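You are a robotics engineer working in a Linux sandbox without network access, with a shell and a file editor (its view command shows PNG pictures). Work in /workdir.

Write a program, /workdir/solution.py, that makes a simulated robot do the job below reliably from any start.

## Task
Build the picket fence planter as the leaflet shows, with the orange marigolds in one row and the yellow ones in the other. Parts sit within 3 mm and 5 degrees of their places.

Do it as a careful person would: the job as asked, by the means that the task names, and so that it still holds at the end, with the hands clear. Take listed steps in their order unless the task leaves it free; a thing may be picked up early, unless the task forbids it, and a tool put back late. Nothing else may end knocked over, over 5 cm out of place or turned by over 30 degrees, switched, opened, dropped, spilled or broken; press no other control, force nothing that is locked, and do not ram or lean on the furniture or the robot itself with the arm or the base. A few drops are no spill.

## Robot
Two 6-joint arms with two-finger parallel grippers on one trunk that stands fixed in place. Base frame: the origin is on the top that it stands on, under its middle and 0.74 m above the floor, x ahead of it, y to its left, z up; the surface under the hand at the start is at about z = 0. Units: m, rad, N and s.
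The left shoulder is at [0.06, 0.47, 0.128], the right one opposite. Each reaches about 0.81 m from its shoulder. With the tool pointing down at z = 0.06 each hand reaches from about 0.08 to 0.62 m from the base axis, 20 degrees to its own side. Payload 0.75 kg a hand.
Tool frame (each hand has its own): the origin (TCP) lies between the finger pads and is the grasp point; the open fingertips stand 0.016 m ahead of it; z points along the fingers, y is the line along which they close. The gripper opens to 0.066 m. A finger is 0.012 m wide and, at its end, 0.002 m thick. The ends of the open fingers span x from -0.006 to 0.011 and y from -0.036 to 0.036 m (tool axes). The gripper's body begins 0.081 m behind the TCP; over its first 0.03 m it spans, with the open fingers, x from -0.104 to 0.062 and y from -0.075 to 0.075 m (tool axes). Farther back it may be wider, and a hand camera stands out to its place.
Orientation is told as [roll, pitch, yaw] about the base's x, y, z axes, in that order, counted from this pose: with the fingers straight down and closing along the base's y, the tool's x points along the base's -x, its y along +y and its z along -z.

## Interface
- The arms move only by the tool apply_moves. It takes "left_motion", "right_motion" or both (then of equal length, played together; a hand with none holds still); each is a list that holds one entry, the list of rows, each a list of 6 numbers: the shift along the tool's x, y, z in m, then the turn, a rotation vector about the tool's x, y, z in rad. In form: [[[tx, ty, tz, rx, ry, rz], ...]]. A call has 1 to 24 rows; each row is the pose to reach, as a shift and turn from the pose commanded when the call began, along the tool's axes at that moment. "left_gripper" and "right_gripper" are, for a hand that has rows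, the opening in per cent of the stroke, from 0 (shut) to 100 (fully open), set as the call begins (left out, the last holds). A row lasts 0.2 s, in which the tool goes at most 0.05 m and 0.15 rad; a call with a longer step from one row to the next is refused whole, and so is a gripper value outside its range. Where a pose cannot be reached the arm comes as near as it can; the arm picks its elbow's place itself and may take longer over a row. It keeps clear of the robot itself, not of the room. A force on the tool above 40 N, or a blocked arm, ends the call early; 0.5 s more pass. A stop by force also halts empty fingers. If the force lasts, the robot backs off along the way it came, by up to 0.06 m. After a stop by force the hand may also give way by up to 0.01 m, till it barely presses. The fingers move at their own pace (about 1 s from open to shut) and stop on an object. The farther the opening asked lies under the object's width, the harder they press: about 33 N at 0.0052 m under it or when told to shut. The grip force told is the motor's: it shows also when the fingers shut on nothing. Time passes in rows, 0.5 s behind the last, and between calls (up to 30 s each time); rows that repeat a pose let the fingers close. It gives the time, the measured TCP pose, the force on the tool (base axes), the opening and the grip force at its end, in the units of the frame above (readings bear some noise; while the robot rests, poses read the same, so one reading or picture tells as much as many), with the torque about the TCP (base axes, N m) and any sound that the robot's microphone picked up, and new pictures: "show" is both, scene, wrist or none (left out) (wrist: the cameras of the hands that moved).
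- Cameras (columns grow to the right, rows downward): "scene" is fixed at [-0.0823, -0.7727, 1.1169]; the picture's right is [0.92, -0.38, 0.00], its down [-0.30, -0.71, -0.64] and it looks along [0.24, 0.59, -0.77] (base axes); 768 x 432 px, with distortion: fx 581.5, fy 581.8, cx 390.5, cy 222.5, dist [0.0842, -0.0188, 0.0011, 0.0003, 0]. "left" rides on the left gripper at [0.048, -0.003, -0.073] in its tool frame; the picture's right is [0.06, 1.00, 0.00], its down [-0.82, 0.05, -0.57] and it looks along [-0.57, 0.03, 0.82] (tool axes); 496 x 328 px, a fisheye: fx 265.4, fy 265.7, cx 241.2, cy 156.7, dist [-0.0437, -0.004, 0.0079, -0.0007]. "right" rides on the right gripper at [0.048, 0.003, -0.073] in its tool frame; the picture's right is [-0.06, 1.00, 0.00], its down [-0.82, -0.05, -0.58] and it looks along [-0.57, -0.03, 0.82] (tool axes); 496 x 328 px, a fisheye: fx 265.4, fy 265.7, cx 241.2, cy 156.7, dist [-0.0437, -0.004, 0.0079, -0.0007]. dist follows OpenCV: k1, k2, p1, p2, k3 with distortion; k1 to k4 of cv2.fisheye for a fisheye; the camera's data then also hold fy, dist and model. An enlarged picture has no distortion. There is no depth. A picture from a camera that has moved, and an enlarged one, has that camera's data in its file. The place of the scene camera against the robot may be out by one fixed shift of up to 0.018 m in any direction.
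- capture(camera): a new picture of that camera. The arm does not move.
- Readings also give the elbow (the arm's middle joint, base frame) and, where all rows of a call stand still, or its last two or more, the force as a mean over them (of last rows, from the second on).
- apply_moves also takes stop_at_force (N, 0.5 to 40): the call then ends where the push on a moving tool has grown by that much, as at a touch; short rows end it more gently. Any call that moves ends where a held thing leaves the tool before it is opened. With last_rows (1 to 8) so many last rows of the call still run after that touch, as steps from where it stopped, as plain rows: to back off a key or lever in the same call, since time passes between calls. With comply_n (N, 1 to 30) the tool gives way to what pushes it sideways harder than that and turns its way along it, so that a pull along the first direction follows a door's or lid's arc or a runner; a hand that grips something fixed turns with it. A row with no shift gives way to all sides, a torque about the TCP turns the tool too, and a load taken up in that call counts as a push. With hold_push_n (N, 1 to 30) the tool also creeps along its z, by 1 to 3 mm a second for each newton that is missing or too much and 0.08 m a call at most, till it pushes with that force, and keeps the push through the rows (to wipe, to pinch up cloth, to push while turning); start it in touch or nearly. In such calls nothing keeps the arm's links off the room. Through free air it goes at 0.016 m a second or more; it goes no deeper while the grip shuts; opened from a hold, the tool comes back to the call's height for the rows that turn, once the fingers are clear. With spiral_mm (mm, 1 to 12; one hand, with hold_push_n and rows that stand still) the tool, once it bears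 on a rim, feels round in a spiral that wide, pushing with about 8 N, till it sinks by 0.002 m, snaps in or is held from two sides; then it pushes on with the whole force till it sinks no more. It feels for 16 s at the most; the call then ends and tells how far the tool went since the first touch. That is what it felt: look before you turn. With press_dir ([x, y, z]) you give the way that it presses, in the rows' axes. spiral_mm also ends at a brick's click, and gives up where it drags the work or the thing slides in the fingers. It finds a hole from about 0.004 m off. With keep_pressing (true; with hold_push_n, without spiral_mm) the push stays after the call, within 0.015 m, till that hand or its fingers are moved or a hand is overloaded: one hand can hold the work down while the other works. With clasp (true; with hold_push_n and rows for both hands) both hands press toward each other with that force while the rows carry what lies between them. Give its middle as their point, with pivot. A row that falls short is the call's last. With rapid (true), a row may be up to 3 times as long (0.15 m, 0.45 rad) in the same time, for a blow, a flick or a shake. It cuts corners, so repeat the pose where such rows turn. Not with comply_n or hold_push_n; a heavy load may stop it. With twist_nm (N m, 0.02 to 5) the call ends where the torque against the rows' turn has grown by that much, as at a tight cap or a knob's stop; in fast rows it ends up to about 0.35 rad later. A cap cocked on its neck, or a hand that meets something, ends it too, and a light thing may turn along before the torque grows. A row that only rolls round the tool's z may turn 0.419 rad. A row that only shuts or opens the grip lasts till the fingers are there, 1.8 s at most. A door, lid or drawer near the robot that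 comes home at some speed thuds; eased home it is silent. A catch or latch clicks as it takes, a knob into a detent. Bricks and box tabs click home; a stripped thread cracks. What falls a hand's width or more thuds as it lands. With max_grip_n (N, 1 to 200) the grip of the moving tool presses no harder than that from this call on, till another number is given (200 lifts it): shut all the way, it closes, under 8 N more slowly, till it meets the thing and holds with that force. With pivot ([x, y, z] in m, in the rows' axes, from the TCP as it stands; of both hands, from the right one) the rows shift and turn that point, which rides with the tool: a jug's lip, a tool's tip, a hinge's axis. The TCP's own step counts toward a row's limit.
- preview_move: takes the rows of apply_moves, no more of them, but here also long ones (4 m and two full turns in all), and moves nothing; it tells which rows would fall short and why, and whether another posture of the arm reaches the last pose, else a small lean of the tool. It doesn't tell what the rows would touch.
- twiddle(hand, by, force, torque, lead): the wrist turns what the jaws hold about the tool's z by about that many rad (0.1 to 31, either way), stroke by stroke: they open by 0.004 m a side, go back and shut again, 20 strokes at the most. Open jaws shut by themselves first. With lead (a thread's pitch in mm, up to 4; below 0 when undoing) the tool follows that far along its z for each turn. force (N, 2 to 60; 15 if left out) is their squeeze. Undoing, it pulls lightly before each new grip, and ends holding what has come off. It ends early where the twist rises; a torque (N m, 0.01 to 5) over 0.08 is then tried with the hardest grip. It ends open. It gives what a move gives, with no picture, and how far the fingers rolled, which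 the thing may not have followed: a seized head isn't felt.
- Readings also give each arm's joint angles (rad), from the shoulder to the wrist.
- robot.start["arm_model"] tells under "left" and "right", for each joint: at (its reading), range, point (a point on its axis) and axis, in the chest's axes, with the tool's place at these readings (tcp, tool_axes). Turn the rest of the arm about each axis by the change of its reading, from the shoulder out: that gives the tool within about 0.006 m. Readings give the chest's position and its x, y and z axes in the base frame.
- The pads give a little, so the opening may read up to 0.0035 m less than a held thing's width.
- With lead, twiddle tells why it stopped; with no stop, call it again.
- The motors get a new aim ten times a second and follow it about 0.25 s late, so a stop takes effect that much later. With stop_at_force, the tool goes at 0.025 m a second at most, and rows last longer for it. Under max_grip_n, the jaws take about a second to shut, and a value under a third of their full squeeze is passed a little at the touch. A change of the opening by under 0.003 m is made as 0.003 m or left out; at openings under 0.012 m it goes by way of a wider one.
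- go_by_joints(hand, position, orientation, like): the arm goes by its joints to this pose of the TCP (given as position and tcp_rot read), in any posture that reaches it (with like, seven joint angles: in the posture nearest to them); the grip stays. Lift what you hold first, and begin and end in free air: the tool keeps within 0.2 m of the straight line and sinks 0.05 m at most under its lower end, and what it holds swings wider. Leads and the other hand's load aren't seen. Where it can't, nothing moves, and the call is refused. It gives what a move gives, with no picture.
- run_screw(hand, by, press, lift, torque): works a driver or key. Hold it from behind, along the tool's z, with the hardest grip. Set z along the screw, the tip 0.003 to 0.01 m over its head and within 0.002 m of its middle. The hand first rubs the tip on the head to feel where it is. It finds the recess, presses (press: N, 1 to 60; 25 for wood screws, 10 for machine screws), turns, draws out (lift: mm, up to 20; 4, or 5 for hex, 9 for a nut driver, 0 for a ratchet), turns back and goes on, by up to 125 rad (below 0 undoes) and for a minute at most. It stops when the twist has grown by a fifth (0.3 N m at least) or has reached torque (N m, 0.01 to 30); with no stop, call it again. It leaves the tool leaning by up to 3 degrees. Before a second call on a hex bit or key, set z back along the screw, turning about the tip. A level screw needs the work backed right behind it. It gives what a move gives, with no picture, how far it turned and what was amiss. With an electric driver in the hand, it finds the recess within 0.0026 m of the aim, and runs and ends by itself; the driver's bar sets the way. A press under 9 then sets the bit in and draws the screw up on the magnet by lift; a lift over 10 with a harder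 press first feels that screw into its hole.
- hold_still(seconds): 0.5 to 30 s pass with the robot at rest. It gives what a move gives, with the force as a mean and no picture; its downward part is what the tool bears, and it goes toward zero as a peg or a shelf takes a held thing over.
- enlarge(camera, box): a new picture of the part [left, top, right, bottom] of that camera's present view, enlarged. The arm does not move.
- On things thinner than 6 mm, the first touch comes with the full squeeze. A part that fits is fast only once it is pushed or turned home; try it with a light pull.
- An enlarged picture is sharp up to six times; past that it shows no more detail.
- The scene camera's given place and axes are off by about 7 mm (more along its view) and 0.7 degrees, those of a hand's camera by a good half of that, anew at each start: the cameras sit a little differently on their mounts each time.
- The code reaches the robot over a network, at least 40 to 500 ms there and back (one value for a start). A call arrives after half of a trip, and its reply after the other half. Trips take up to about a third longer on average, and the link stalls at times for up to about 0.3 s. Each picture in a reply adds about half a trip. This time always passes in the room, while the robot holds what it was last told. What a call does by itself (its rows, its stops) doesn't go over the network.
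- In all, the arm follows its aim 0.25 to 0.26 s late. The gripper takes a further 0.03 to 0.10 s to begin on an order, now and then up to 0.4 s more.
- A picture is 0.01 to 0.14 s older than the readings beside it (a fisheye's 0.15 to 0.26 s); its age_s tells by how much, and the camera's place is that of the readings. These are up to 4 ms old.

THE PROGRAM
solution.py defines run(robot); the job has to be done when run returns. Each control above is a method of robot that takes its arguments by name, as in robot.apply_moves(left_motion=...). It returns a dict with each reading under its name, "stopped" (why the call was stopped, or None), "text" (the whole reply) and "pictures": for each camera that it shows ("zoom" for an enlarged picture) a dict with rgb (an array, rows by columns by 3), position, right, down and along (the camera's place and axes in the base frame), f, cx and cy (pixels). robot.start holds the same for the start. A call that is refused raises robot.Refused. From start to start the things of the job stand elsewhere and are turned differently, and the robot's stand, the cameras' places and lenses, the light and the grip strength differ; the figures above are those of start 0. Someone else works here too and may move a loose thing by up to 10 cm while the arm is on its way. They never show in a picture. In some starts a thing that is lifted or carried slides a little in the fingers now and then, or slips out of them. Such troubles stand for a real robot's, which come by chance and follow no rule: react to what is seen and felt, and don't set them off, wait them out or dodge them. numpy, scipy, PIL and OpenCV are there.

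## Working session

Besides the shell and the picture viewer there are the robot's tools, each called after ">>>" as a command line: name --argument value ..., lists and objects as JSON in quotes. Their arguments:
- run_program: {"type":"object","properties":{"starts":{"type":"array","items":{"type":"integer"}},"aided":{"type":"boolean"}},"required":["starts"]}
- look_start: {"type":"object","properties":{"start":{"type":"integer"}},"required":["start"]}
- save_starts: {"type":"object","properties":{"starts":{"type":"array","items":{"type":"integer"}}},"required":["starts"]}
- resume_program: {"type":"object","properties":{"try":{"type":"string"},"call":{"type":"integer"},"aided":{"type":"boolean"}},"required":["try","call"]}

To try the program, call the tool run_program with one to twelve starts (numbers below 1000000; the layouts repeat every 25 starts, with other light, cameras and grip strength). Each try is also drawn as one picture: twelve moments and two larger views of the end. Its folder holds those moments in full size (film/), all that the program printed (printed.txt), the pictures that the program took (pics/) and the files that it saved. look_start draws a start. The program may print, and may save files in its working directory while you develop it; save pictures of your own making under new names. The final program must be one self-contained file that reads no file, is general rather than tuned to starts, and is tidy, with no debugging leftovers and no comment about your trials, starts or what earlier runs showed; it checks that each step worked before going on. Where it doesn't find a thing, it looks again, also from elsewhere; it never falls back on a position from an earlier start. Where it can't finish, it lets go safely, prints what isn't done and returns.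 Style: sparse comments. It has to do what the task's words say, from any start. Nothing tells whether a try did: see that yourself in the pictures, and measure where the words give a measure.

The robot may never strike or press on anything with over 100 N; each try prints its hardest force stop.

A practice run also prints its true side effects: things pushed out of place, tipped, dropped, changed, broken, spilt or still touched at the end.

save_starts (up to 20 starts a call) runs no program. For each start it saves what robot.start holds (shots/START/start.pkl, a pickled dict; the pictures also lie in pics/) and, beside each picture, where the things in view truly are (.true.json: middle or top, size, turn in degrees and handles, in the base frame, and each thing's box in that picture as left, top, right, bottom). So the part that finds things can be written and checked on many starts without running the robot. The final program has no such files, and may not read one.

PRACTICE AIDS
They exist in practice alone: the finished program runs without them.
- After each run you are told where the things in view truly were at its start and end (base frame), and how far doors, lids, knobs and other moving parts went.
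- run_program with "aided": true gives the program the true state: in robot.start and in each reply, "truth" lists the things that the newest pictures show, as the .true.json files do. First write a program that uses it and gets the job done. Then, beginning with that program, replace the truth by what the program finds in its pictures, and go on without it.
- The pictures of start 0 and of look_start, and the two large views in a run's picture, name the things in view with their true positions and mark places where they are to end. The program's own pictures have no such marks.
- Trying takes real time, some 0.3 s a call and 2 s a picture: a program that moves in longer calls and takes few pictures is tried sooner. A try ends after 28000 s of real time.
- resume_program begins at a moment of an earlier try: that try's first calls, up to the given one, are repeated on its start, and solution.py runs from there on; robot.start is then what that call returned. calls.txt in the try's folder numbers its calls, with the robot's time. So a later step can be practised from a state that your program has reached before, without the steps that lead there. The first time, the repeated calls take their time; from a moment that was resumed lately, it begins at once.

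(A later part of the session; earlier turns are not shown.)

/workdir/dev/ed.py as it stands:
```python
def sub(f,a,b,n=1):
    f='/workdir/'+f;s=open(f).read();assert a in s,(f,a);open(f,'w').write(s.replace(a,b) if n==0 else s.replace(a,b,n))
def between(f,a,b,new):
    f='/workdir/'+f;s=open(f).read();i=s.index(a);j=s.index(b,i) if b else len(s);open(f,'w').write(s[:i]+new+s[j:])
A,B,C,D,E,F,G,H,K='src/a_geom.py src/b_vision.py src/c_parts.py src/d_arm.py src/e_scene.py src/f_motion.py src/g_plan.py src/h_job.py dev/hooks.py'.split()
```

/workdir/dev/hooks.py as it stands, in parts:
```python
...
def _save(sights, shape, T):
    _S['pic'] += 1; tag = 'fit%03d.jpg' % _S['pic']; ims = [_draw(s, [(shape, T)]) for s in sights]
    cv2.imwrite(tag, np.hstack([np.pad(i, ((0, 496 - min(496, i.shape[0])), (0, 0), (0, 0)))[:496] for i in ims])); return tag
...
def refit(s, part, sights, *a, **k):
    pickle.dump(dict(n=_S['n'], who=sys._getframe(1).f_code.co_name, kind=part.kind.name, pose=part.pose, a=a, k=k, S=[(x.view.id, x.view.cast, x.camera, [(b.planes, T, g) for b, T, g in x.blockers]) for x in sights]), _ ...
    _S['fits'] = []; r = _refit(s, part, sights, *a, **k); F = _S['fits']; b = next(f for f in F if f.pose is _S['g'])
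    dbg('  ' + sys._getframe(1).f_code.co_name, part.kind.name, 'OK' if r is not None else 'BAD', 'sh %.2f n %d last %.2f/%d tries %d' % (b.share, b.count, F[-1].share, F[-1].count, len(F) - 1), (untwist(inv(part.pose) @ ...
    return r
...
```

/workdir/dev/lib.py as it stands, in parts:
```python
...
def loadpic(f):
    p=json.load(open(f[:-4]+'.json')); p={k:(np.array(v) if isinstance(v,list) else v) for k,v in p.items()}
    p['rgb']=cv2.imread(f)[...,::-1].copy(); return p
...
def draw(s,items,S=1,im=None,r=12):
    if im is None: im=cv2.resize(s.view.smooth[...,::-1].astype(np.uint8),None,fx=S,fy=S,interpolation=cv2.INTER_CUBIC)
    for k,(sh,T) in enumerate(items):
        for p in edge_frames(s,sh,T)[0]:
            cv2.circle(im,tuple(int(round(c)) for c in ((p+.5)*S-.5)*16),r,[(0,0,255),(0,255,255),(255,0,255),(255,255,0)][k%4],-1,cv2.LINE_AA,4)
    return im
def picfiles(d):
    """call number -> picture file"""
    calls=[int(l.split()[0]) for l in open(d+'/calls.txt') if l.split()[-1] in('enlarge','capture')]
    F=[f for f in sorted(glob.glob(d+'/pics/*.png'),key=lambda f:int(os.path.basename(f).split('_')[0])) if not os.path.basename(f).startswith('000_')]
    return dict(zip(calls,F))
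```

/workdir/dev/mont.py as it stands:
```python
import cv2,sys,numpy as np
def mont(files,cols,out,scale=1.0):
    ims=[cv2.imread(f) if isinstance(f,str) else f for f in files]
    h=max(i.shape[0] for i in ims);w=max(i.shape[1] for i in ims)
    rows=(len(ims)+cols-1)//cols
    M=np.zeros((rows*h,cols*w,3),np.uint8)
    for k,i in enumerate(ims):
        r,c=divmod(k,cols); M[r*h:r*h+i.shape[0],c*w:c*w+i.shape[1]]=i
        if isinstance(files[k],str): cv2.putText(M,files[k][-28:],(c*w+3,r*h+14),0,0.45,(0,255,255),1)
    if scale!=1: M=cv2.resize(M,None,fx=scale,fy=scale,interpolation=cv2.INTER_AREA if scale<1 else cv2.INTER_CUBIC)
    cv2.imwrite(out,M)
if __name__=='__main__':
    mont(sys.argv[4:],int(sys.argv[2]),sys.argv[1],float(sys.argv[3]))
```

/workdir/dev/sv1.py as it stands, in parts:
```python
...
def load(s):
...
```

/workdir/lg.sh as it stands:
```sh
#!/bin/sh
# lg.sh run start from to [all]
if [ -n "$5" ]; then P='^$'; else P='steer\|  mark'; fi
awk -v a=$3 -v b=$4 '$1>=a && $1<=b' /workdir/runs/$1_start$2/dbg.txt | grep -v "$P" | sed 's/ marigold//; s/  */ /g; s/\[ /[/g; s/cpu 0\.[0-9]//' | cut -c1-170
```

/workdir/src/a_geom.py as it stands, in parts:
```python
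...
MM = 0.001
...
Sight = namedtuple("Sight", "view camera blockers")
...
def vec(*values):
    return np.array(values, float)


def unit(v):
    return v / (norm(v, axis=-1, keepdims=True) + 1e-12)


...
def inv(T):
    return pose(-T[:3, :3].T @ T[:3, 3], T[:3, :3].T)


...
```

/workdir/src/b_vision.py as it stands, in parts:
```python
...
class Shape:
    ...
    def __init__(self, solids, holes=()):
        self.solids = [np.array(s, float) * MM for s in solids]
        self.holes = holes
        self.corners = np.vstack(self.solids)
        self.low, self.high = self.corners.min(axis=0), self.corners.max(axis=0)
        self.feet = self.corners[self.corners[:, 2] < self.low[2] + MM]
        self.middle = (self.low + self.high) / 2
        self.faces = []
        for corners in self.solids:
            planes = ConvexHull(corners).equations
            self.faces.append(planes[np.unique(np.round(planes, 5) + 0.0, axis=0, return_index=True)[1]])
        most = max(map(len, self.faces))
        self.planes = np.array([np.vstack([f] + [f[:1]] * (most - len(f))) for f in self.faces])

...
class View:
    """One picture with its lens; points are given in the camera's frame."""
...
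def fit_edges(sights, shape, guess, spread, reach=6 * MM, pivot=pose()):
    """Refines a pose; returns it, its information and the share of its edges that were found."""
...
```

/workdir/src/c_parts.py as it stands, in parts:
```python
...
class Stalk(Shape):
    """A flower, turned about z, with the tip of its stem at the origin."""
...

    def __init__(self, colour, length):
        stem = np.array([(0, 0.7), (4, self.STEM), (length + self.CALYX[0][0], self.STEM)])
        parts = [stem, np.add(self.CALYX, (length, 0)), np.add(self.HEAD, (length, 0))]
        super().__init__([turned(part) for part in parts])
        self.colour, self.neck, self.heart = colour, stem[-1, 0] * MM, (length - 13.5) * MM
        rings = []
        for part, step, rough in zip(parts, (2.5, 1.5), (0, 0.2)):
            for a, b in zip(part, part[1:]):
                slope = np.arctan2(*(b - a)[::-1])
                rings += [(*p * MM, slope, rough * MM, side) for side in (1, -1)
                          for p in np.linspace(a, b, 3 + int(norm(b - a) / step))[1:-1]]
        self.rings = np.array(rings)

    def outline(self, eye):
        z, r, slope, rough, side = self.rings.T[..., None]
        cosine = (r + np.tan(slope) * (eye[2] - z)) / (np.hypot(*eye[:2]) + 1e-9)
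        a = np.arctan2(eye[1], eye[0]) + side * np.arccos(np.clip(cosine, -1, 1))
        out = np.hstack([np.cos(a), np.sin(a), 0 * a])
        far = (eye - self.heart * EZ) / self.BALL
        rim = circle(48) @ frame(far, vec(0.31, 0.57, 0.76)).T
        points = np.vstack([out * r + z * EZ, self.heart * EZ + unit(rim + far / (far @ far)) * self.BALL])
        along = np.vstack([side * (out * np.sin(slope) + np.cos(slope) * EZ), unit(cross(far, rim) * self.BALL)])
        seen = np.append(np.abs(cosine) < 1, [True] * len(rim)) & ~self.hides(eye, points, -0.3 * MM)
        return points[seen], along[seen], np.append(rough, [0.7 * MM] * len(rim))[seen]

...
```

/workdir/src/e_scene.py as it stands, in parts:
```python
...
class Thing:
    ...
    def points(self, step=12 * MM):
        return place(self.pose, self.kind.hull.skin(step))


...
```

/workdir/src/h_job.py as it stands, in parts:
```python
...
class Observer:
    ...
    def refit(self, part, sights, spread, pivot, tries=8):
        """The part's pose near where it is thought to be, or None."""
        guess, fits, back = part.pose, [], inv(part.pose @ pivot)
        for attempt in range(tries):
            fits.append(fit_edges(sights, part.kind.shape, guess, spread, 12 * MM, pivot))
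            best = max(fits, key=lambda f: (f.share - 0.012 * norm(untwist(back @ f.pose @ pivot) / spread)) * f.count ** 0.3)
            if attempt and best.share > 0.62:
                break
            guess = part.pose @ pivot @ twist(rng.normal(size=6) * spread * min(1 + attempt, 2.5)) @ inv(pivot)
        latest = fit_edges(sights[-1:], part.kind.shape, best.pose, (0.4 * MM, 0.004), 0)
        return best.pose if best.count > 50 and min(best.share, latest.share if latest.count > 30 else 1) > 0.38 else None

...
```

```bash
cd /workdir; grep -n "TROUBLE" runs/019_start48/dbg.txt | cut -c1-100; ./lg.sh 019 48 800 1400 | head -90
```

```text
400: 937 c493 TROUBLE the orange marigold is not seen in the hand ['advance', 'deliver', 'insert', '
412: 962 c506 TROUBLE the orange marigold is not seen in the hand ['advance', 'deliver', 'insert', '
420: 981 c515 TROUBLE the orange marigold is not seen in the hand ['advance', 'deliver', 'insert', '
428: 999 c524 TROUBLE the orange marigold is not seen in the hand ['advance', 'deliver', 'insert', '
436:1020 c533 TROUBLE the orange marigold is not seen in the hand ['advance', 'deliver', 'insert', '
444:1038 c542 TROUBLE the orange marigold is not seen in the hand ['advance', 'deliver', 'insert', '
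452:1058 c551 TROUBLE the orange marigold is not seen in the hand ['advance', 'deliver', 'insert', '
460:1076 c560 TROUBLE the orange marigold is not seen in the hand ['advance', 'deliver', 'insert', '
573:1311 c690 TROUBLE the yellow marigold is not seen in the hand ['advance', 'deliver', 'insert', '
574:1311 c690 TROUBLE too many setbacks ['_run_code', '<module>', 'run', 'run', 'build']
 802 c420 jaws -> right gap 2.2 
 808 c425 insert right cost 0.00 stop 8 at [-62. -18. 0.]
 829 c433 measure_load orange OK sh 0.64 n 261 last 0.50/130 tries 2 [2. 0.5 0.4 4.4 -8.1 0.5] fit028.jpg
 836 c439 measure_load orange OK sh 0.53 n 381 last 0.43/131 tries 8 [-0.1 0.2 0.3 2.5 -0.1 0. ] fit029.jpg
 845 c447 jaws -> right gap 20.4 
 867 c458 check orange OK sh 0.76 n 210 last 0.82/94 tries 2 [0.7 0.9 0. 55.4 -33.8 -0. ] fit030.jpg
 867 c458 check -> SEATED orange 
 867 c458 pick -> right orange cost 0.14 tip[6. 0. 95.] z[0.99 0. 0.12] x[0.1 0. -1. ] w5 at [488. -349. 6.] cpu 2.1
 875 c460 jaws -> right gap 66.0 
 882 c464 locate orange OK sh 0.89 n 285 last 0.93/141 tries 2 [3.8 0.1 -3.5 5.2 -34.2 -0. ] fit031.jpg
 882 c464 pick -> right orange cost 0.14 tip[6. 0. 95.] z[0.99 0. 0.12] x[0.1 0. -1. ] w5 at [490. -347. 2.] cpu 1.2
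 888 c466 locate orange OK sh 0.89 n 397 last 0.91/112 tries 2 [0. 0. -0.1 0.8 -0.5 -0. ] fit032.jpg
 890 c467 jaws -> right gap 18.4 
 899 c474 jaws -> right gap 2.2 
 906 c479 insert right cost 0.00 stop 8 at [-12. -18. 0.]
 931 c488 measure_load orange OK sh 0.46 n 260 last 0.40/128 tries 20 [0.9 0. -1. 13.4 -16.2 -1.2] fit033.jpg
 937 c493 measure_load orange BAD sh 0.40 n 395 last 0.37/127 tries 8 [0.3 0.1 -0.6 1.6 -5.7 3.1] fit034.jpg
 937 c493 TROUBLE the orange is not seen in the hand ['advance', 'deliver', 'insert', 'measure_load']
 940 c494 jaws -> right gap 2.4 
 945 c498 insert right cost 0.00 stop 8 at [-12. -18. 0.]
 962 c506 measure_load orange BAD sh 0.39 n 255 last 0.36/128 tries 20 [-1.1 0.5 -0.6 18.6 11.9 -1. ] fit035.jpg
 962 c506 TROUBLE the orange is not seen in the hand ['advance', 'deliver', 'insert', 'measure_load']
 964 c507 jaws -> right gap 2.4 
 964 c507 insert right cost 0.00 stop 8 at [-12. -18. 0.]
 981 c515 measure_load orange BAD sh 0.45 n 242 last 0.33/125 tries 20 [-1.2 1. -0.2 16.7 14.1 13.6] fit036.jpg
 981 c515 TROUBLE the orange is not seen in the hand ['advance', 'deliver', 'insert', 'measure_load']
 984 c516 jaws -> right gap 2.4 
 984 c516 insert right cost 0.00 stop 8 at [-12. -18. 0.]
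 999 c524 measure_load orange BAD sh 0.41 n 254 last 0.37/126 tries 20 [0.6 -0.8 0.3 -19. -25.5 -7.3] fit037.jpg
 999 c524 TROUBLE the orange is not seen in the hand ['advance', 'deliver', 'insert', 'measure_load']
1002 c525 jaws -> right gap 2.4 
1002 c525 insert right cost 0.00 stop 8 at [-12. -18. 0.]
1020 c533 measure_load orange BAD sh 0.46 n 254 last 0.35/126 tries 20 [0.1 2. 0.1 20.3 -3. 1.3] fit038.jpg
1020 c533 TROUBLE the orange is not seen in the hand ['advance', 'deliver', 'insert', 'measure_load']
1022 c534 jaws -> right gap 2.4 
1022 c534 insert right cost 0.00 stop 8 at [-12. -18. 0.]
1038 c542 measure_load orange BAD sh 0.46 n 253 last 0.36/126 tries 20 [-0.1 -0.2 -1.3 -2.7 -14.8 0.1] fit039.jpg
1038 c542 TROUBLE the orange is not seen in the hand ['advance', 'deliver', 'insert', 'measure_load']
1041 c543 jaws -> right gap 2.4 
1041 c543 insert right cost 0.00 stop 8 at [-12. -18. 0.]
1058 c551 measure_load orange BAD sh 0.49 n 253 last 0.37/129 tries 20 [-0.3 0.4 0.2 7.1 5.8 -2.6] fit040.jpg
1058 c551 TROUBLE the orange is not seen in the hand ['advance', 'deliver', 'insert', 'measure_load']
1060 c552 jaws -> right gap 2.4 
1060 c552 insert right cost 0.00 stop 8 at [-12. -18. 0.]
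1076 c560 measure_load orange BAD sh 0.40 n 257 last 0.37/127 tries 20 [0.5 0.2 -0.4 -1.5 -8.4 0.6] fit041.jpg
1076 c560 TROUBLE the orange is not seen in the hand ['advance', 'deliver', 'insert', 'measure_load']
1078 c561 jaws -> right gap 2.4 
1078 c561 insert right cost 0.00 stop 8 at [-12. -18. 0.]
1094 c569 measure_load orange OK sh 0.55 n 257 last 0.72/128 tries 20 [-1.2 0.9 -0.5 9.4 23.5 0.3] fit042.jpg
1100 c574 measure_load orange OK sh 0.54 n 381 last 0.69/118 tries 8 [0.1 -0.1 -0.5 2.3 -3.4 2.6] fit043.jpg
1116 c588 jaws -> right gap 20.4 
1135 c598 check orange OK sh 0.77 n 209 last 0.82/102 tries 2 [-1.6 -0.5 0. -29. 51.8 -4. ] fit044.jpg
1135 c598 check -> SEATED orange 
1135 c598 pick -> left orange cost 0.14 tip[6. 0. 93.] z[0.99 0. -0.12] x[-0.1 0. -1. ] w5 at [236. 232. -0.] 
1150 c603 locate orange OK sh 0.87 n 275 last 0.86/142 tries 2 [-2.2 -5.2 0.7 -3.1 8.6 34.3] fit045.jpg
1150 c603 pick -> left orange cost 0.14 tip[6. 0. 93.] z[0.99 0. -0.12] x[-0.1 0. -1. ] w5 at [239. 236. 2.] cpu 1.1
1160 c606 locate orange OK sh 0.84 n 386 last 0.79/108 tries 2 [-0. 0. -0. -0.4 0.2 0. ] fit046.jpg
1162 c607 jaws -> left gap 17.7 
1172 c615 jaws -> left gap 2.4 
1179 c620 insert left cost 0.00 stop 8 at [38. -18. 0.]
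1191 c625 jaws -> right gap 65.6 
1202 c629 measure_load orange OK sh 0.49 n 240 last 0.67/112 tries 20 [-0.7 1.6 1.4 8.1 1.3 0.7] fit047.jpg
1210 c635 measure_load orange OK sh 0.46 n 301 last 0.55/94 tries 8 [0.9 0.6 1.4 4.5 -10.8 -6.8] fit048.jpg
1223 c647 jaws -> left gap 20.2 
1243 c657 check orange OK sh 0.70 n 181 last 0.67/102 tries 2 [-0.8 -1.1 -0.6 -48.3 48.2 0. ] fit049.jpg
1243 c657 check -> SEATED orange 
1243 c657 pick -> left yellow cost 0.48 tip[6. 0. 62.] z[0.94 0. -0.34] x[-0.3 0. -0.9] w5 at [325. 95. 3.] cpu 4.0
1258 c660 jaws -> left gap 66.0 
1267 c664 locate yellow OK sh 0.88 n 243 last 0.86/123 tries 2 [-1.9 -3.1 -3.6 -9.9 18.2 0. ] fit050.jpg
1267 c664 pick -> left yellow cost 0.48 tip[6. 0. 62.] z[0.94 0. -0.34] x[-0.3 0. -0.9] w5 at [326. 99. 4.] cpu 2.3
1272 c666 locate yellow OK sh 0.84 n 354 last 0.75/111 tries 2 [0.5 0.2 -0.1 2.9 -6. 0. ] fit051.jpg
1275 c667 jaws -> left gap 17.7 
1287 c677 jaws -> left gap 2.4 
1293 c682 insert left cost 0.20 stop 16 at [62. 18. 0.]
1311 c690 measure_load yellow BAD sh 0.43 n 191 last 0.32/102 tries 20 [1.1 1. 0.4 -16.6 -32.6 7.2] fit052.jpg
1311 c690 TROUBLE the yellow is not seen in the hand ['advance', 'deliver', 'insert', 'measure_load']
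1311 c690 TROUBLE too many setbacks ['_run_code', '<module>', 'run', 'run', 'build']
1331 c700 jaws -> left gap 20.4 
1337 c705 set_down -> 
1341 c706 cpu 159.549638601
```

```bash
cd /workdir && grep -n "TROUBLE" runs/019_start49/dbg.txt | cut -c1-100; ./lg.sh 019 49 1040 1400 | head -40
```

```text
194: 386 c255 TROUBLE the long panel does not go in ['build', 'advance', 'deliver', 'insert']
611:1076 c722 TROUBLE the yellow marigold is not seen in the hand ['advance', 'deliver', 'insert', '
619:1092 c731 TROUBLE the yellow marigold is not seen in the hand ['advance', 'deliver', 'insert', '
627:1110 c740 TROUBLE the yellow marigold is not seen in the hand ['advance', 'deliver', 'insert', '
635:1129 c749 TROUBLE the yellow marigold is not seen in the hand ['advance', 'deliver', 'insert', '
643:1145 c758 TROUBLE the yellow marigold is not seen in the hand ['advance', 'deliver', 'insert', '
651:1161 c767 TROUBLE the yellow marigold is not seen in the hand ['advance', 'deliver', 'insert', '
658:1177 c775 TROUBLE the yellow marigold is not seen in the hand ['advance', 'deliver', 'insert', '
666:1196 c784 TROUBLE the yellow marigold is not seen in the hand ['advance', 'deliver', 'insert', '
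667:1196 c784 TROUBLE too many setbacks ['_run_code', '<module>', 'run', 'run', 'build']
1041 c697 jaws -> right gap 17.5 
1051 c708 jaws -> right gap 2.2 
1056 c713 insert right cost 0.70 stop 21 at [38. -18. 0.]
1067 c718 jaws -> left gap 66.0 
1076 c722 measure_load yellow BAD sh 0.55 n 170 last 0.31/77 tries 20 [-0.7 0.1 0.5 29.7 -16.3 -5.5] fit056.jpg
1076 c722 TROUBLE the yellow is not seen in the hand ['advance', 'deliver', 'insert', 'measure_load']
1078 c723 jaws -> right gap 2.2 
1078 c723 insert right cost 0.70 stop 21 at [38. -18. 0.]
1092 c731 measure_load yellow BAD sh 0.38 n 173 last 0.35/78 tries 20 [-2.1 1.1 1.4 42. 11. -5.5] fit057.jpg
1092 c731 TROUBLE the yellow is not seen in the hand ['advance', 'deliver', 'insert', 'measure_load']
1094 c732 jaws -> right gap 2.4 
1094 c732 insert right cost 0.70 stop 21 at [38. -18. 0.]
1110 c740 measure_load yellow BAD sh 0.57 n 153 last 0.28/63 tries 20 [-1.1 -2. 0.1 2.6 -7.3 -5.8] fit058.jpg
1110 c740 TROUBLE the yellow is not seen in the hand ['advance', 'deliver', 'insert', 'measure_load']
1112 c741 jaws -> right gap 2.4 
1112 c741 insert right cost 0.70 stop 21 at [38. -18. 0.]
1129 c749 measure_load yellow BAD sh 0.58 n 161 last 0.29/64 tries 20 [-0.6 0.5 0.4 32.1 -13.8 -5.2] fit059.jpg
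1129 c749 TROUBLE the yellow is not seen in the hand ['advance', 'deliver', 'insert', 'measure_load']
1131 c750 jaws -> right gap 2.4 
1131 c750 insert right cost 0.70 stop 21 at [38. -18. 0.]
1145 c758 measure_load yellow BAD sh 0.41 n 167 last 0.34/74 tries 20 [-1. 0.8 0.6 46.6 -7.4 -7.2] fit060.jpg
1145 c758 TROUBLE the yellow is not seen in the hand ['advance', 'deliver', 'insert', 'measure_load']
1147 c759 jaws -> right gap 2.4 
1147 c759 insert right cost 0.70 stop 21 at [38. -18. 0.]
1161 c767 measure_load yellow BAD sh 0.39 n 176 last 0.34/79 tries 20 [-0.7 1.3 1. 42.6 -8. -5.5] fit061.jpg
1161 c767 TROUBLE the yellow is not seen in the hand ['advance', 'deliver', 'insert', 'measure_load']
1163 c768 jaws -> right gap 2.4 
1163 c768 insert right cost 0.70 stop 21 at [38. -18. 0.]
1177 c775 measure_load yellow BAD sh 0.40 n 170 last 0.33/74 tries 20 [-2. 0.4 0.5 37.1 -5.2 -24.1] fit062.jpg
1177 c775 TROUBLE the yellow is not seen in the hand ['advance', 'deliver', 'insert', 'measure_load']
1179 c776 jaws -> right gap 2.4 
1179 c776 insert right cost 0.70 stop 21 at [38. -18. 0.]
1196 c784 measure_load yellow BAD sh 0.57 n 167 last 0.34/77 tries 20 [-0.8 0.2 0.7 17. -8.8 -2.9] fit063.jpg
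1196 c784 TROUBLE the yellow is not seen in the hand ['advance', 'deliver', 'insert', 'measure_load']
1196 c784 TROUBLE too many setbacks ['_run_code', '<module>', 'run', 'run', 'build']
1216 c796 jaws -> right gap 20.4 
1221 c801 set_down -> 
1223 c802 cpu 151.359862709
```

```bash
cd /workdir && cat dev/fv.py dev/lib.py dev/st.py; python - <<'E'
import cv2,numpy as np
ims=[cv2.imread(f) for f in ('runs/019_start48/fit035.jpg','runs/019_start48/fit052.jpg','runs/019_start49/fit057.jpg')]
w=max(i.shape[1] for i in ims)
ims=[i[:np.flatnonzero(i.sum((1,2))>2000).max()+1] for i in ims]
m=np.vstack([np.pad(i,((0,0),(0,w-i.shape[1]),(0,0))) for i in ims]);print(m.shape);cv2.imwrite('pics/m.png',m)
E
```

```text
import sys,cv2,numpy as np,glob,os
# fv.py run start scale ids...  (id: fit number, or pNNN for a picture)
d='/workdir/runs/%s_start%s/'%tuple(sys.argv[1:3]);T=[]
for i in sys.argv[4:]:
    im=cv2.imread(glob.glob(d+'pics/%s_*.png'%i[1:])[0] if i[0]=='p' else d+'fit%03d.jpg'%int(i))
    for k in range(max(1,round(im.shape[1]/496))):
        t=im[:496,k*496:k*496+496];t=np.pad(t,((0,496-t.shape[0]),(0,496-t.shape[1]),(0,0)));cv2.putText(t,i,(4,22),0,.8,(0,255,255),2);T.append(t)
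from mont import mont
mont(T,min(len(T),3 if len(T)<7 else 4),'/workdir/pics/m.png',float(sys.argv[3]))
import os; os.environ["OPENBLAS_NUM_THREADS"]="1"
import sys,json,pickle,glob,os,time
sys.path.insert(0,'/workdir/dev')
for _f in sorted(glob.glob('/workdir/src/*.py')): exec(compile(open(_f).read(),_f,'exec'))
from mont import mont
np.set_printoptions(precision=4,suppress=True,linewidth=200)
def loadpic(f):
    p=json.load(open(f[:-4]+'.json')); p={k:(np.array(v) if isinstance(v,list) else v) for k,v in p.items()}
    p['rgb']=cv2.imread(f)[...,::-1].copy(); return p
def loadlog(d):
    out=[];f=open(d+'/log.pkl','rb')
    while True:
        try: out.append(pickle.load(f))
        except EOFError: return out
def rd(r,h): return pose(r[h+'_position'],Rotation.from_euler('xyz',r[h+'_tcp_rot']).as_matrix()@DOWN)
def draw(s,items,S=1,im=None,r=12):
    if im is None: im=cv2.resize(s.view.smooth[...,::-1].astype(np.uint8),None,fx=S,fy=S,interpolation=cv2.INTER_CUBIC)
    for k,(sh,T) in enumerate(items):
        for p in edge_frames(s,sh,T)[0]:
            cv2.circle(im,tuple(int(round(c)) for c in ((p+.5)*S-.5)*16),r,[(0,0,255),(0,255,255),(255,0,255),(255,255,0)][k%4],-1,cv2.LINE_AA,4)
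    return im
def picfiles(d):
    """call number -> picture file"""
    calls=[int(l.split()[0]) for l in open(d+'/calls.txt') if l.split()[-1] in('enlarge','capture')]
    F=[f for f in sorted(glob.glob(d+'/pics/*.png'),key=lambda f:int(os.path.basename(f).split('_')[0])) if not os.path.basename(f).startswith('000_')]
    return dict(zip(calls,F))
from lib import *
from lay import truth
from sv1 import Fake
def restore(d,name='state.pkl',R=None):
    sc=Scene(R or Fake(d));S=pickle.load(open(d+'/'+name,'rb'))
    for a,(e,eye) in zip(sc.arms,S['arms']): a.eye=eye;a.calibrate(e)
    for t,T in zip(sc.things,S['things']):
        if T is not None: t.put(T,t.parent if isinstance(t.parent,Thing) and t.parent.known else None)
        else: t.parent=None
    for a,(q,gap,load,grip) in zip(sc.arms,S.get('q',[])):
        a.q,a.gap=q,gap
        if load is not None: a.load=sc.things[load];a.grip=Grip(*grip);a.load.put(a.load.pose,a)
    return sc
def check(sc,T):
    o=[];P=[];Q=[]
    for t in sc.things:
        key={'base':'planter base','long panel':'long fence panel','short panel':'short fence panel','carton':'stock carton'}.get(t.kind.name,t.kind.name)
        c=(t.kind.hull.low+t.kind.hull.high)/2
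        C=[u for u in T if u['name']==key or ('mari' in key and 'mari' in u['name'] and abs(u['size'][2]-2*c[2])<.01)]
        if not t.known: print(key,'NONE',end='; ');continue
        if C: p=place(t.pose,c);P.append(p);Q.append(min((u['centre'] for u in C),key=lambda u:norm(p-u)));o.append(key[:2])
    P,Q=np.array(P),np.array(Q)
    f=least_squares(lambda x:(place(flat(*x),P)-Q).ravel(),np.zeros(3),loss='soft_l1',f_scale=.001)
    return ' '.join('%s%.0f'%(k,e*1000) for k,e in zip(o,norm(f.fun.reshape(-1,3),axis=1)))
if __name__=='__main__':
    for d in sorted(glob.glob('/workdir/runs/%s_start*'%sys.argv[1])):
        s=int(d.split('start')[1]);print(s,end=' ')
        if os.path.exists(d+'/state.pkl'): print(check(restore(d),truth(s%25)))
        else: print('no state')
(1488, 992, 3)
```

View /workdir/pics/m.png

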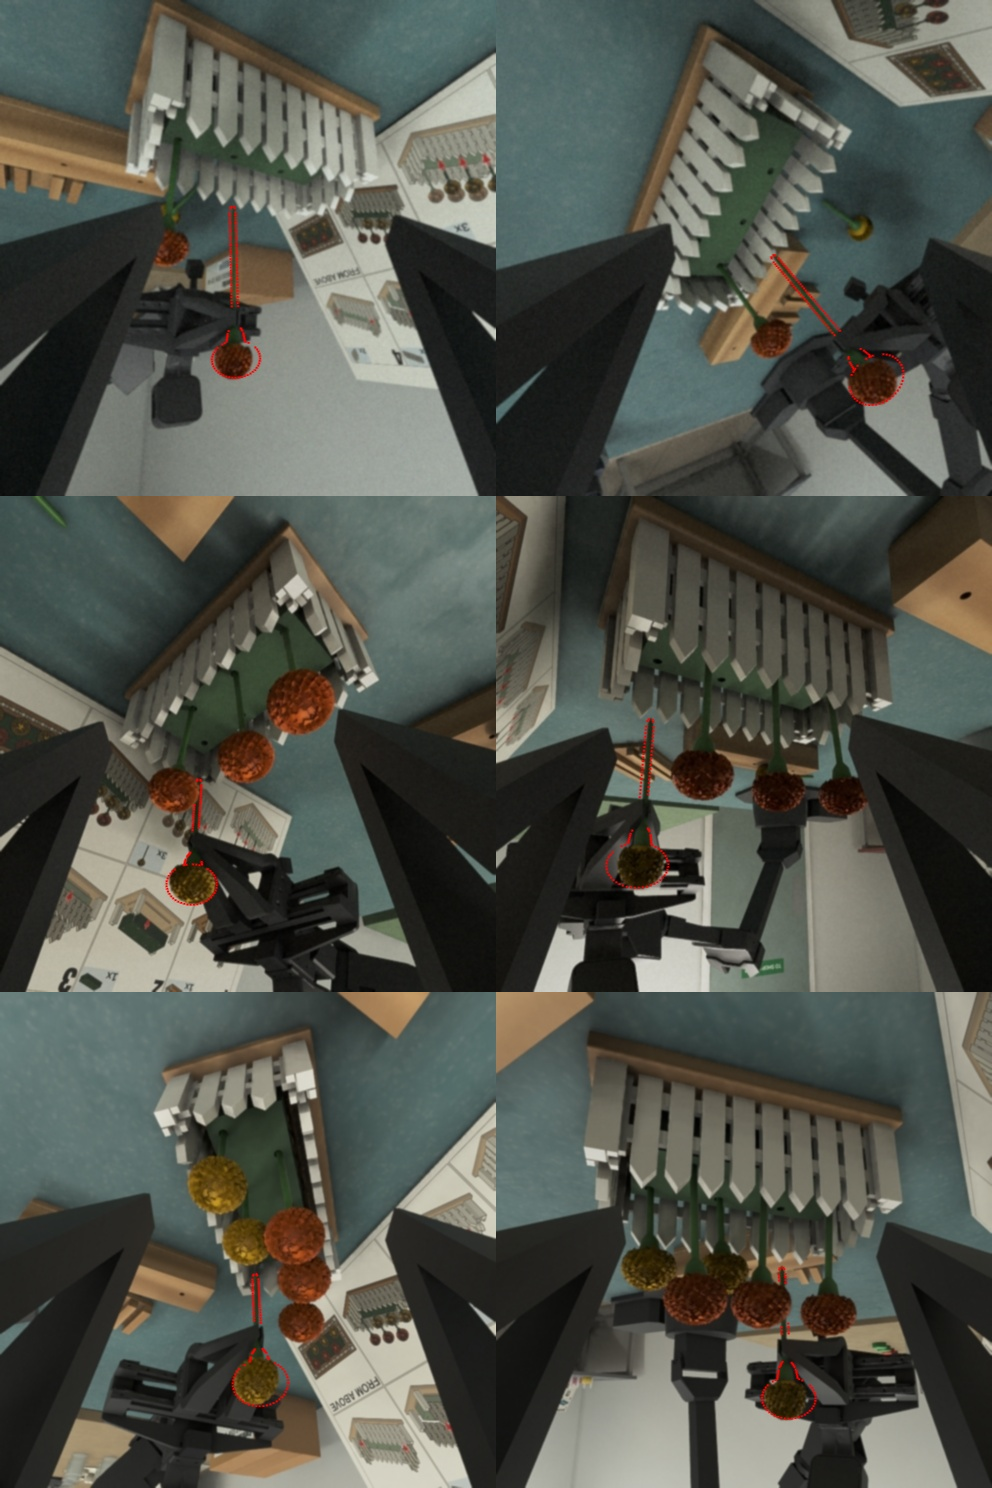

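```bash
cd /workdir/dev && cat > rf.py <<'E'
from lib import *
class PS(Shape):
    def __init__(s,p): s.planes=p
def refits(d):
    out=[];f=open(d+'/refits.pkl','rb')
    while True:
        try: out.append(pickle.load(f))
        except EOFError: return out
KINDS={k.name:k for k in list(globals().values()) if isinstance(k,Kind)}
def sights(d,r,PF=None):
    PF=PF or picfiles(d)
    return [Sight(View(loadpic(PF[i]),cast),cam,[(PS(p),T,g) for p,T,g in B]) for i,cast,cam,B in r['S']]
E
cat > sq.py <<'E'
from rf import *
import copy
for s in (37,38,40,41,42,43,45,47,48,49):
    d='/workdir/runs/019_start%d'%s;PF=picfiles(d);o=[]
    for r in [r for r in refits(d) if r['who']=='measure_load' and 'mari' in r['kind'] and len(r['S'])==3][:4]:
        S=sights(d,r,PF);res=[]
        for bx,by in [(18.2,y) for y in (18.2,16.5,15,14,13,12)]+[(19.5,14),(17,14)]:
            sh=copy.copy(KINDS[r['kind']].shape);sh.BALL=vec(bx,by,13.5)*MM
            sh.hides=lambda e,p,g,h=KINDS[r['kind']].shape.hides,k=vec(18.2/bx,18.2/by,1):h(e*k,p*k,g)
            f=fit_edges(S,sh,r['pose'],r['a'][0],6*MM,r['a'][1]);res.append(f.share)
        o.append(res)
    print(s,np.round(np.mean(o,axis=0),2),np.argmax(o,axis=1))
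E
python sq.py
```

```text
37 [0.62 0.64 0.65 0.65 0.66 0.65 0.61 0.65] [4 3 3 4]
38 [0.51 0.53 0.57 0.58 0.57 0.57 0.55 0.57] [3 4 2 7]
40 [0.56 0.58 0.6  0.6  0.6  0.6  0.59 0.6 ] [2 5 4 5]
41 [0.55 0.57 0.59 0.6  0.6  0.6  0.58 0.6 ] [4 5 5 2]
42 [0.51 0.54 0.56 0.57 0.57 0.56 0.54 0.56] [5 7 7 2]
43 [0.44 0.47 0.5  0.52 0.52 0.49 0.5  0.51] [5 4 3 3]
45 [0.56 0.59 0.62 0.64 0.64 0.63 0.62 0.63] [4 3 4 4]
47 [0.51 0.54 0.55 0.57 0.57 0.56 0.54 0.56] [3 4 5 4]
48 [0.48 0.51 0.53 0.55 0.55 0.54 0.52 0.54] [7 4 4 3]
49 [0.62 0.64 0.64 0.65 0.64 0.64 0.62 0.63] [2 5 3 4]
```

```bash
cd /workdir/dev && python - <<'E'
from ed import *
sub(C,'''    def __init__(self, colour, length):
        stem =''','''    def __init__(self, colour, length, flatten=1.0):
        stem =''')
sub(C,'''        self.rings = np.array(rings)

    def outline(self, eye):
        z, r, slope, rough, side = self.rings.T[..., None]
''','''        self.rings, self.scale = np.array(rings), vec(1, flatten, 1)
        if flatten == 1:
            self.gripped = Stalk(colour, length, 0.75)

    def outline(self, eye):
        eye = eye / self.scale
        z, r, slope, rough, side = self.rings.T[..., None]
''')
sub(C,"return points[seen], along[seen], np.append(rough","return points[seen] * self.scale, unit(along[seen] * self.scale), np.append(rough")
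sub(B,"        self.holes = holes\n","        self.holes, self.gripped = holes, self\n")
sub(H,"""        guess, fits, back = part.pose, [], inv(part.pose @ pivot)
""","""        guess, fits, back = part.pose, [], inv(part.pose @ pivot)
        shape = part.kind.shape.gripped if part.parent in self.scene.arms else part.kind.shape
""")
sub(H,"fits.append(fit_edges(sights, part.kind.shape, guess","fits.append(fit_edges(sights, shape, guess")
sub(H,"fit_edges(sights[-1:], part.kind.shape, best","fit_edges(sights[-1:], shape, best")
sub(K,"_save(sights, part.kind.shape, b.pose))","_save(sights, part.kind.shape.gripped if part.parent in s.scene.arms else part.kind.shape, b.pose))")
E
cat > sq.py <<'E'
from rf import *
T=[]
for s in (37,38,40,41,42,43,45,47,48,49):
    d='/workdir/runs/019_start%d'%s;PF=picfiles(d);o=[];mn=[]
    for r in [r for r in refits(d) if r['who']=='measure_load' and 'mari' in r['kind'] and len(r['S'])==2][-5:]:
        S=sights(d,r,PF);res=[];k=KINDS[r['kind']].shape
        for fl in (1,.9,.8,.75,.7,.6):
            sh=Stalk(k.colour,round(k.heart/MM+13.5),fl)
            f=fit_edges(S,sh,r['pose'],r['a'][0],6*MM,r['a'][1]);res.append(f.share)
            if fl==.75:
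                one=[fit_edges([x],sh,f.pose,(.4*MM,.004),0).share for x in S];mn.append(min(one));T.append((min(one),draw(S[np.argmin(one)],[(sh,f.pose)],r=6)))
        o.append(res)
    print(s,np.round(np.mean(o,axis=0),2),np.round(mn,2))
T.sort(key=lambda t:t[0]);mont([t[1] for t in T[:4]],2,'/workdir/pics/m.png',1.2)
E
python sq.py; cd ..; ./lg.sh 019 44 330 640 | head -40; grep -n "left the tool" -B6 -A12 runs/019_start43/dbg.txt | cut -c1-170
```

```text
37 [0.63 0.68 0.73 0.74 0.75 0.75] [0.86 0.7  0.64 0.63 0.62]
38 [0.56 0.63 0.74 0.76 0.75 0.69] [0.73 0.72 0.72 0.73 0.7 ]
40 [0.55 0.61 0.72 0.75 0.77 0.72] [0.81 0.77 0.68 0.7  0.74]
41 [0.62 0.68 0.72 0.72 0.72 0.69] [0.7  0.59 0.73 0.79 0.66]
42 [0.64 0.69 0.73 0.74 0.74 0.72] [0.8  0.84 0.68 0.65 0.55]
43 [0.58 0.64 0.69 0.71 0.7  0.67] [0.64 0.89 0.6  0.79 0.57]
45 [0.58 0.64 0.72 0.74 0.73 0.69] [0.86 0.66 0.56 0.64 0.6 ]
47 [0.56 0.62 0.7  0.73 0.74 0.72] [0.73 0.78 0.68 0.71 0.67]
48 [0.47 0.57 0.69 0.73 0.75 0.7 ] [0.74 0.67 0.75 0.77 0.65]
49 [0.46 0.52 0.62 0.65 0.66 0.65] [0.54 0.55 0.55 0.53 0.65]
 333 c173 !! stopped in row 1 (left hand): the held thing left the tool; the commanded pose is now the measured one []
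 333 c173 TROUBLE the left arm stopped: stopped in row 1 (left hand): the held thing left the tool; the commanded pose is now the measured one ['glide', 'follow', 'play']
 334 c174 jaws -> left gap 0.0 
 340 c177 search ['long panel']
 342 c178 jaws -> left gap 65.9 
 358 c186 find -> long panel [0.2 0.37] None 
 422 c229 find -> leaflet [0.68 0.71] [655. -147.] cpu 1.8
 422 c229 find -> base [0.51 0.55] [409. -87.] cpu 1.1
 422 c229 find -> long panel holder [0.45 0.56] [349. 230.] 
 422 c229 find -> short panel holder [0.6 0.62] [273. -399.] 
 422 c229 find -> flower stand [0.81 0.73] [281. -279.] 
 422 c229 find -> flower stand [0.84 0.69] [297. 66.] 
 422 c229 find -> carton [0.69 0.5 ] [674. -618.] 
 422 c229 find -> long panel [0.06 0.45] None 
 422 c229 find_flowers -> [0.49 0.69 0.62] 
 422 c229 find_flowers -> [0.58 0.59 0.57] 
 422 c229 pick -> left long panel cost 0.44 tip[-9. 0. 44.] z[0.5 0. -0.87] x[-0.9 0. -0.5] w7 at [321. 230. 8.] cpu 1.6
 439 c233 locate long panel OK sh 0.73 n 881 last 0.73/426 tries 2 [0.2 1.5 0.2 6.5 -0.7 -1.5] fit013.jpg
 439 c233 pick -> left long panel cost 0.46 tip[-9. 0. 44.] z[0.5 0. -0.87] x[0.9 0. 0.5] w7 at [323. 230. 8.] cpu 1.8
 449 c236 locate long panel OK sh 0.74 n 1014 last 0.88/136 tries 2 [0. 0. -0. 1.8 -0.3 0.8] fit014.jpg
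 452 c237 jaws -> left gap 19.7 
 462 c246 jaws -> left gap 6.1 
 468 c251 insert left cost 0.25 stop -1 at [0. 42. 12.]
 494 c260 measure_load long panel OK sh 0.67 n 911 last 0.76/371 tries 2 [-2.8 -0.9 -4.3 -3. 44.3 0.8] fit015.jpg
 496 c262 measure_load long panel OK sh 0.64 n 1304 last 0.74/347 tries 2 [0. -0. -0. -1.9 -0.1 -1.2] fit016.jpg
 523 c288 jaws -> left gap 14.9 
 541 c298 check long panel OK sh 0.72 n 511 last 0.70/292 tries 2 [0.2 0. -0.2 4.8 -0.2 4. ] fit017.jpg
 541 c298 check -> SEATED long panel cpu 1.0
 541 c298 TROUBLE no long panel is found ['<module>', 'run', 'run', 'build', 'advance']
 541 c298 search ['long panel']
 547 c300 jaws -> left gap 65.5 
 566 c308 find -> long panel [0.16 0.34] None 
 630 c351 find -> leaflet [0.6 0.71] [655. -145.] cpu 1.8
 630 c351 find -> base [0.51 0.49] [410. -86.] cpu 1.4
 630 c351 find -> long panel holder [0.63 0.74] [350. 232.] 
 630 c351 find -> short panel holder [0.68 0.57] [273. -399.] 
 630 c351 find -> flower stand [0.92 0.74] [283. -278.] 
 630 c351 find -> flower stand [0.89 0.67] [297. 68.] 
 630 c351 find -> carton [0.83 0.51] [677. -618.] 
 630 c351 find -> long panel [0.36 0.38] [622. -601.] 
46- 190 c97      steer glide z 10.5 [ 0.4  1.2 -2.9] [ -1.  -7.   0.   5. -10.   2.] [-25. -12.] [18. 12.  9.  7.]
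47- 191 c98      steer glide z 20.5 [-0.2 -0.9 -3. ] [-0. -6. -0.  4. -7.  1.] [-24. -12.] [18. 12.  9.  7.]
48- 192 c99      steer glide z 30.5 [-0.6 -1.7 -3.5] [ 1. -4.  2.  2. -8.  0.] [-29. -13.] [18. 12.  9.  7.]
49- 192 c100      steer glide z 40.5 [-1.  -2.2 -4.6] [ 1. -2. -1.  1. -6.  0.] [-28. -11.] [18. 12.  9.  7.]
50- 194 c101      steer glide z 50.5 [-1.1 -2.1 -5. ] [ 2. -1. -1. -1. -5.  0.] [-28. -13.] [18. 12.  9.  7.]
51- 194 c101 insert right cost 0.00 stop -1 at [ 0.  0. 12.]
52: 195 c102 !! stopped in row 5 (right hand): the held thing left the tool; the commanded pose is now the measured one []
53: 195 c102 TROUBLE the right arm stopped: stopped in row 5 (right hand): the held thing left the tool; the commanded pose is now the measured one ['go', 'reach', 'trave
54- 197 c103 jaws -> right gap 0.0 cpu 0.0
55- 201 c105 search ['stem block']
56- 203 c106 jaws -> right gap 65.4 cpu 0.0
57- 224 c115 find -> stem block [0.73 0.79] [239. -40.] cpu 0.3
58- 224 c115 pick -> right stem block cost 0.00 tip[ 0.  0. 15.] z[ 0.  0. -1.] x[-1.  0.  0.] w56 at [239. -40.   0.] cpu 0.8
59- 234 c119   locate stem block OK sh 0.85 n 402 last 0.92/223 tries 2 [ 0.2 -0.9  0.6  1.7  1.7  5.2] fit003.jpg
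60- 234 c119 pick -> right stem block cost 0.01 tip[ 0.  0. 15.] z[ 0.  0. -1.] x[-1.  0.  0.] w56 at [238. -40.   1.] cpu 0.7
61- 240 c121   locate stem block OK sh 0.83 n 559 last 0.93/159 tries 2 [ 0.1  0.  -0.1 -0.4 -0.8 -0.9] fit004.jpg
62- 241 c122      steer settle z 45.5 [ -1.2  -2.1 -10. ] [ -1. -16.  -1.   1.  -8.  -3.] [19. 11.] [18. 14.  9.  8.]
63- 243 c123      steer settle z 45.5 [-0.5 -0.9 -4. ] [ -1. -16.  -1.   1.  -4.  -2.] [-24. -12.] [20. 14. 10.  8.]
64- 244 c124      steer settle z 45.5 [-0.5 -0.6 -3.5] [ -1. -18.  -4.   0.  -1.   0.] [-21. -10.] [20. 14. 10.  8.]
65- 245 c125      steer glide z 35.5 [-0.7 -1.9 -0.7] [ -2. -15.  -8.   1.  -2.  -2.] [12.  9.] [20. 14. 10.  9.]
```

View /workdir/pics/m.png

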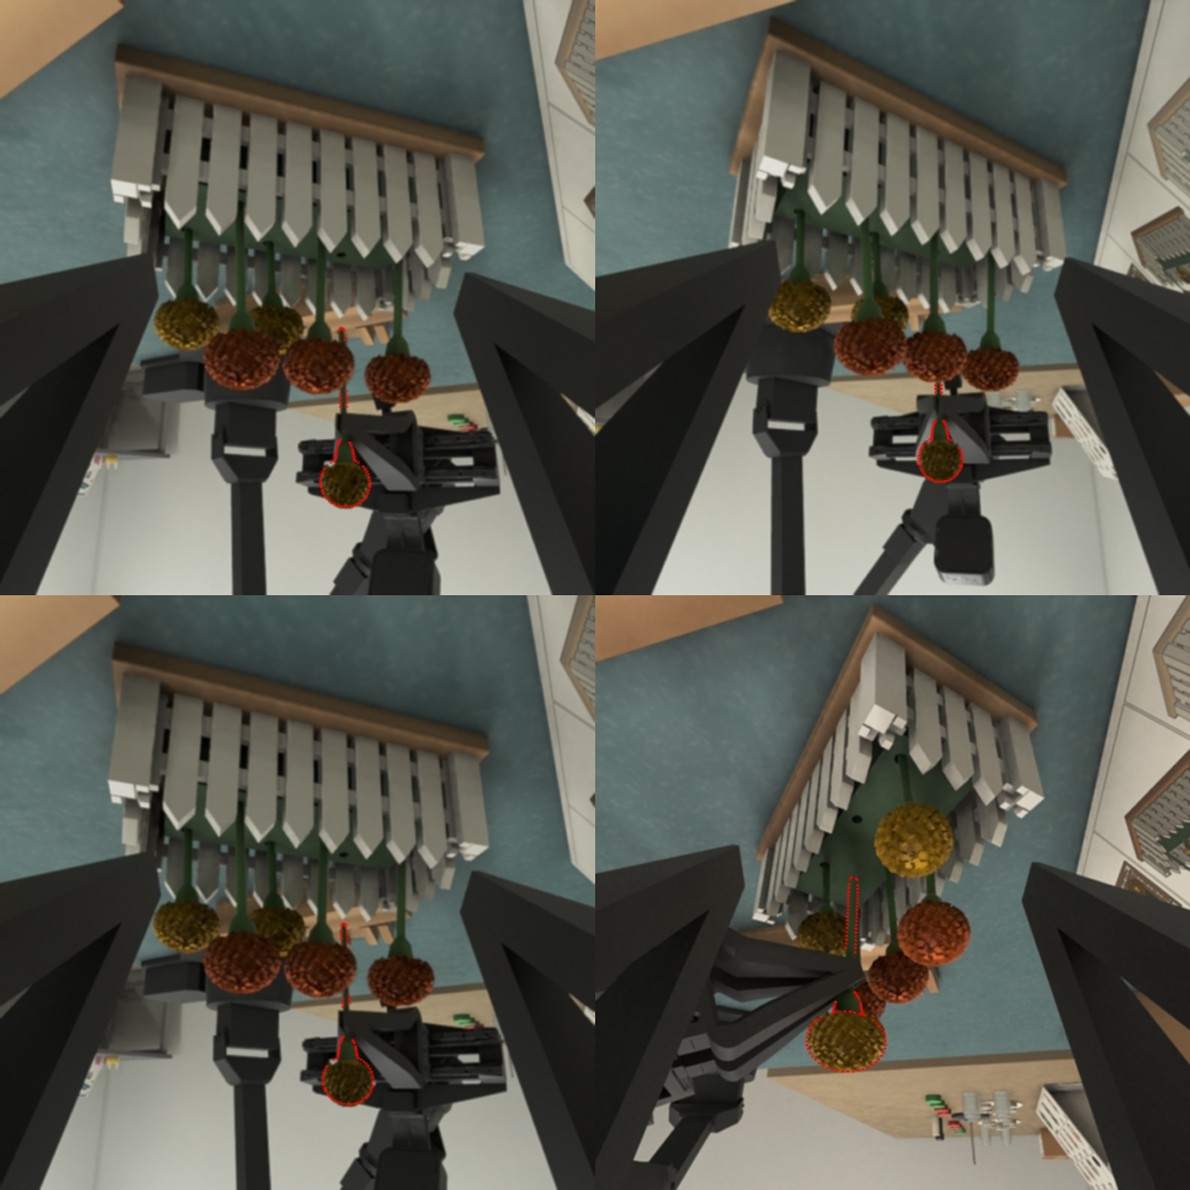

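```bash
cd /workdir; ./lg.sh 019 44 318 342 all; cd dev; python - <<'E'
from lib import *
d='/workdir/runs/019_start44';PF=picfiles(d)
ks=[k for k in PF if 178<k<187]+[233,236]
mont([cv2.resize(cv2.imread(PF[k]),None,fx=1,fy=1)[:328] if k<200 else cv2.resize(cv2.imread(PF[k]),(496,496))[80:408] for k in ks],2,'/workdir/pics/m.png',1.3)
E
```

```text
 319 c161 steer settle z 78.0 [-0.6 2.2 2.9] [-2. -0. 3. -5. -18. 7.] [11. 7.] [18. 11. 9. 7.]
 320 c162 steer settle z 78.0 [-0.4 0.5 2. ] [-3. 2. 1. -7. -19. 12.] [13. -1.] [18. 11. 9. 7.]
 321 c163 steer glide z 69.3 [0.2 0.1 1.2] [-3. 5. -0. -9. -19. 12.] [11. 9.] [18. 11. 9. 7.]
 322 c164 steer glide z 60.7 [0.9 -0.3 -0.5] [-3. 4. -1. -11. -18. 13.] [12. 9.] [18. 11. 9. 8.]
 323 c165 steer glide z 52.0 [0.7 -0.7 -0.4] [-2. 7. 0. -12. -15. 17.] [5. 5.] [18. 10. 9. 7.]
 324 c166 steer settle z 52.0 [-0.2 -0.4 -0.5] [-1. 7. 1. -12. -12. 16.] [-2. -4.] [18. 10. 9. 7.]
 327 c168 jaws -> left gap 6.1 
 328 c169 steer glide z 18.0 [-0. -1.2 -2.4] [-0. 2. 5. -9. -12. 13.] [-19. -12.] [18. 10. 9. 7.]
 329 c170 steer glide z 28.0 [0.5 -0.9 -1. ] [-0. -1. 10. -8. -14. 10.] [-22. -12.] [18. 10. 9. 7.]
 330 c171 steer glide z 38.0 [-1.5 0.3 -1.8] [-1. -1. 7. -5. -12. 3.] [-19. -8.] [18. 10. 9. 7.]
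 331 c172 steer glide z 48.0 [-1.6 0.3 -0.9] [-2. -0. 5. -2. -12. -1.] [-20. -10.] [18. 10. 9. 7.]
 333 c173 !! stopped in row 1 (left hand): the held thing left the tool; the commanded pose is now the measured one []
 333 c173 TROUBLE the left arm stopped: stopped in row 1 (left hand): the held thing left the tool; the commanded pose is now the measured one ['glide', 'follow', 'play']
 334 c174 jaws -> left gap 0.0 
 335 c175 steer glide z 101.7 [0.4 -0. -2.1] [-1. -1. 4. -3. -5. 0.] [-18. -10.] [18. 10. 9. 7.]
 340 c177 search ['long panel']
 342 c178 jaws -> left gap 65.9 
```

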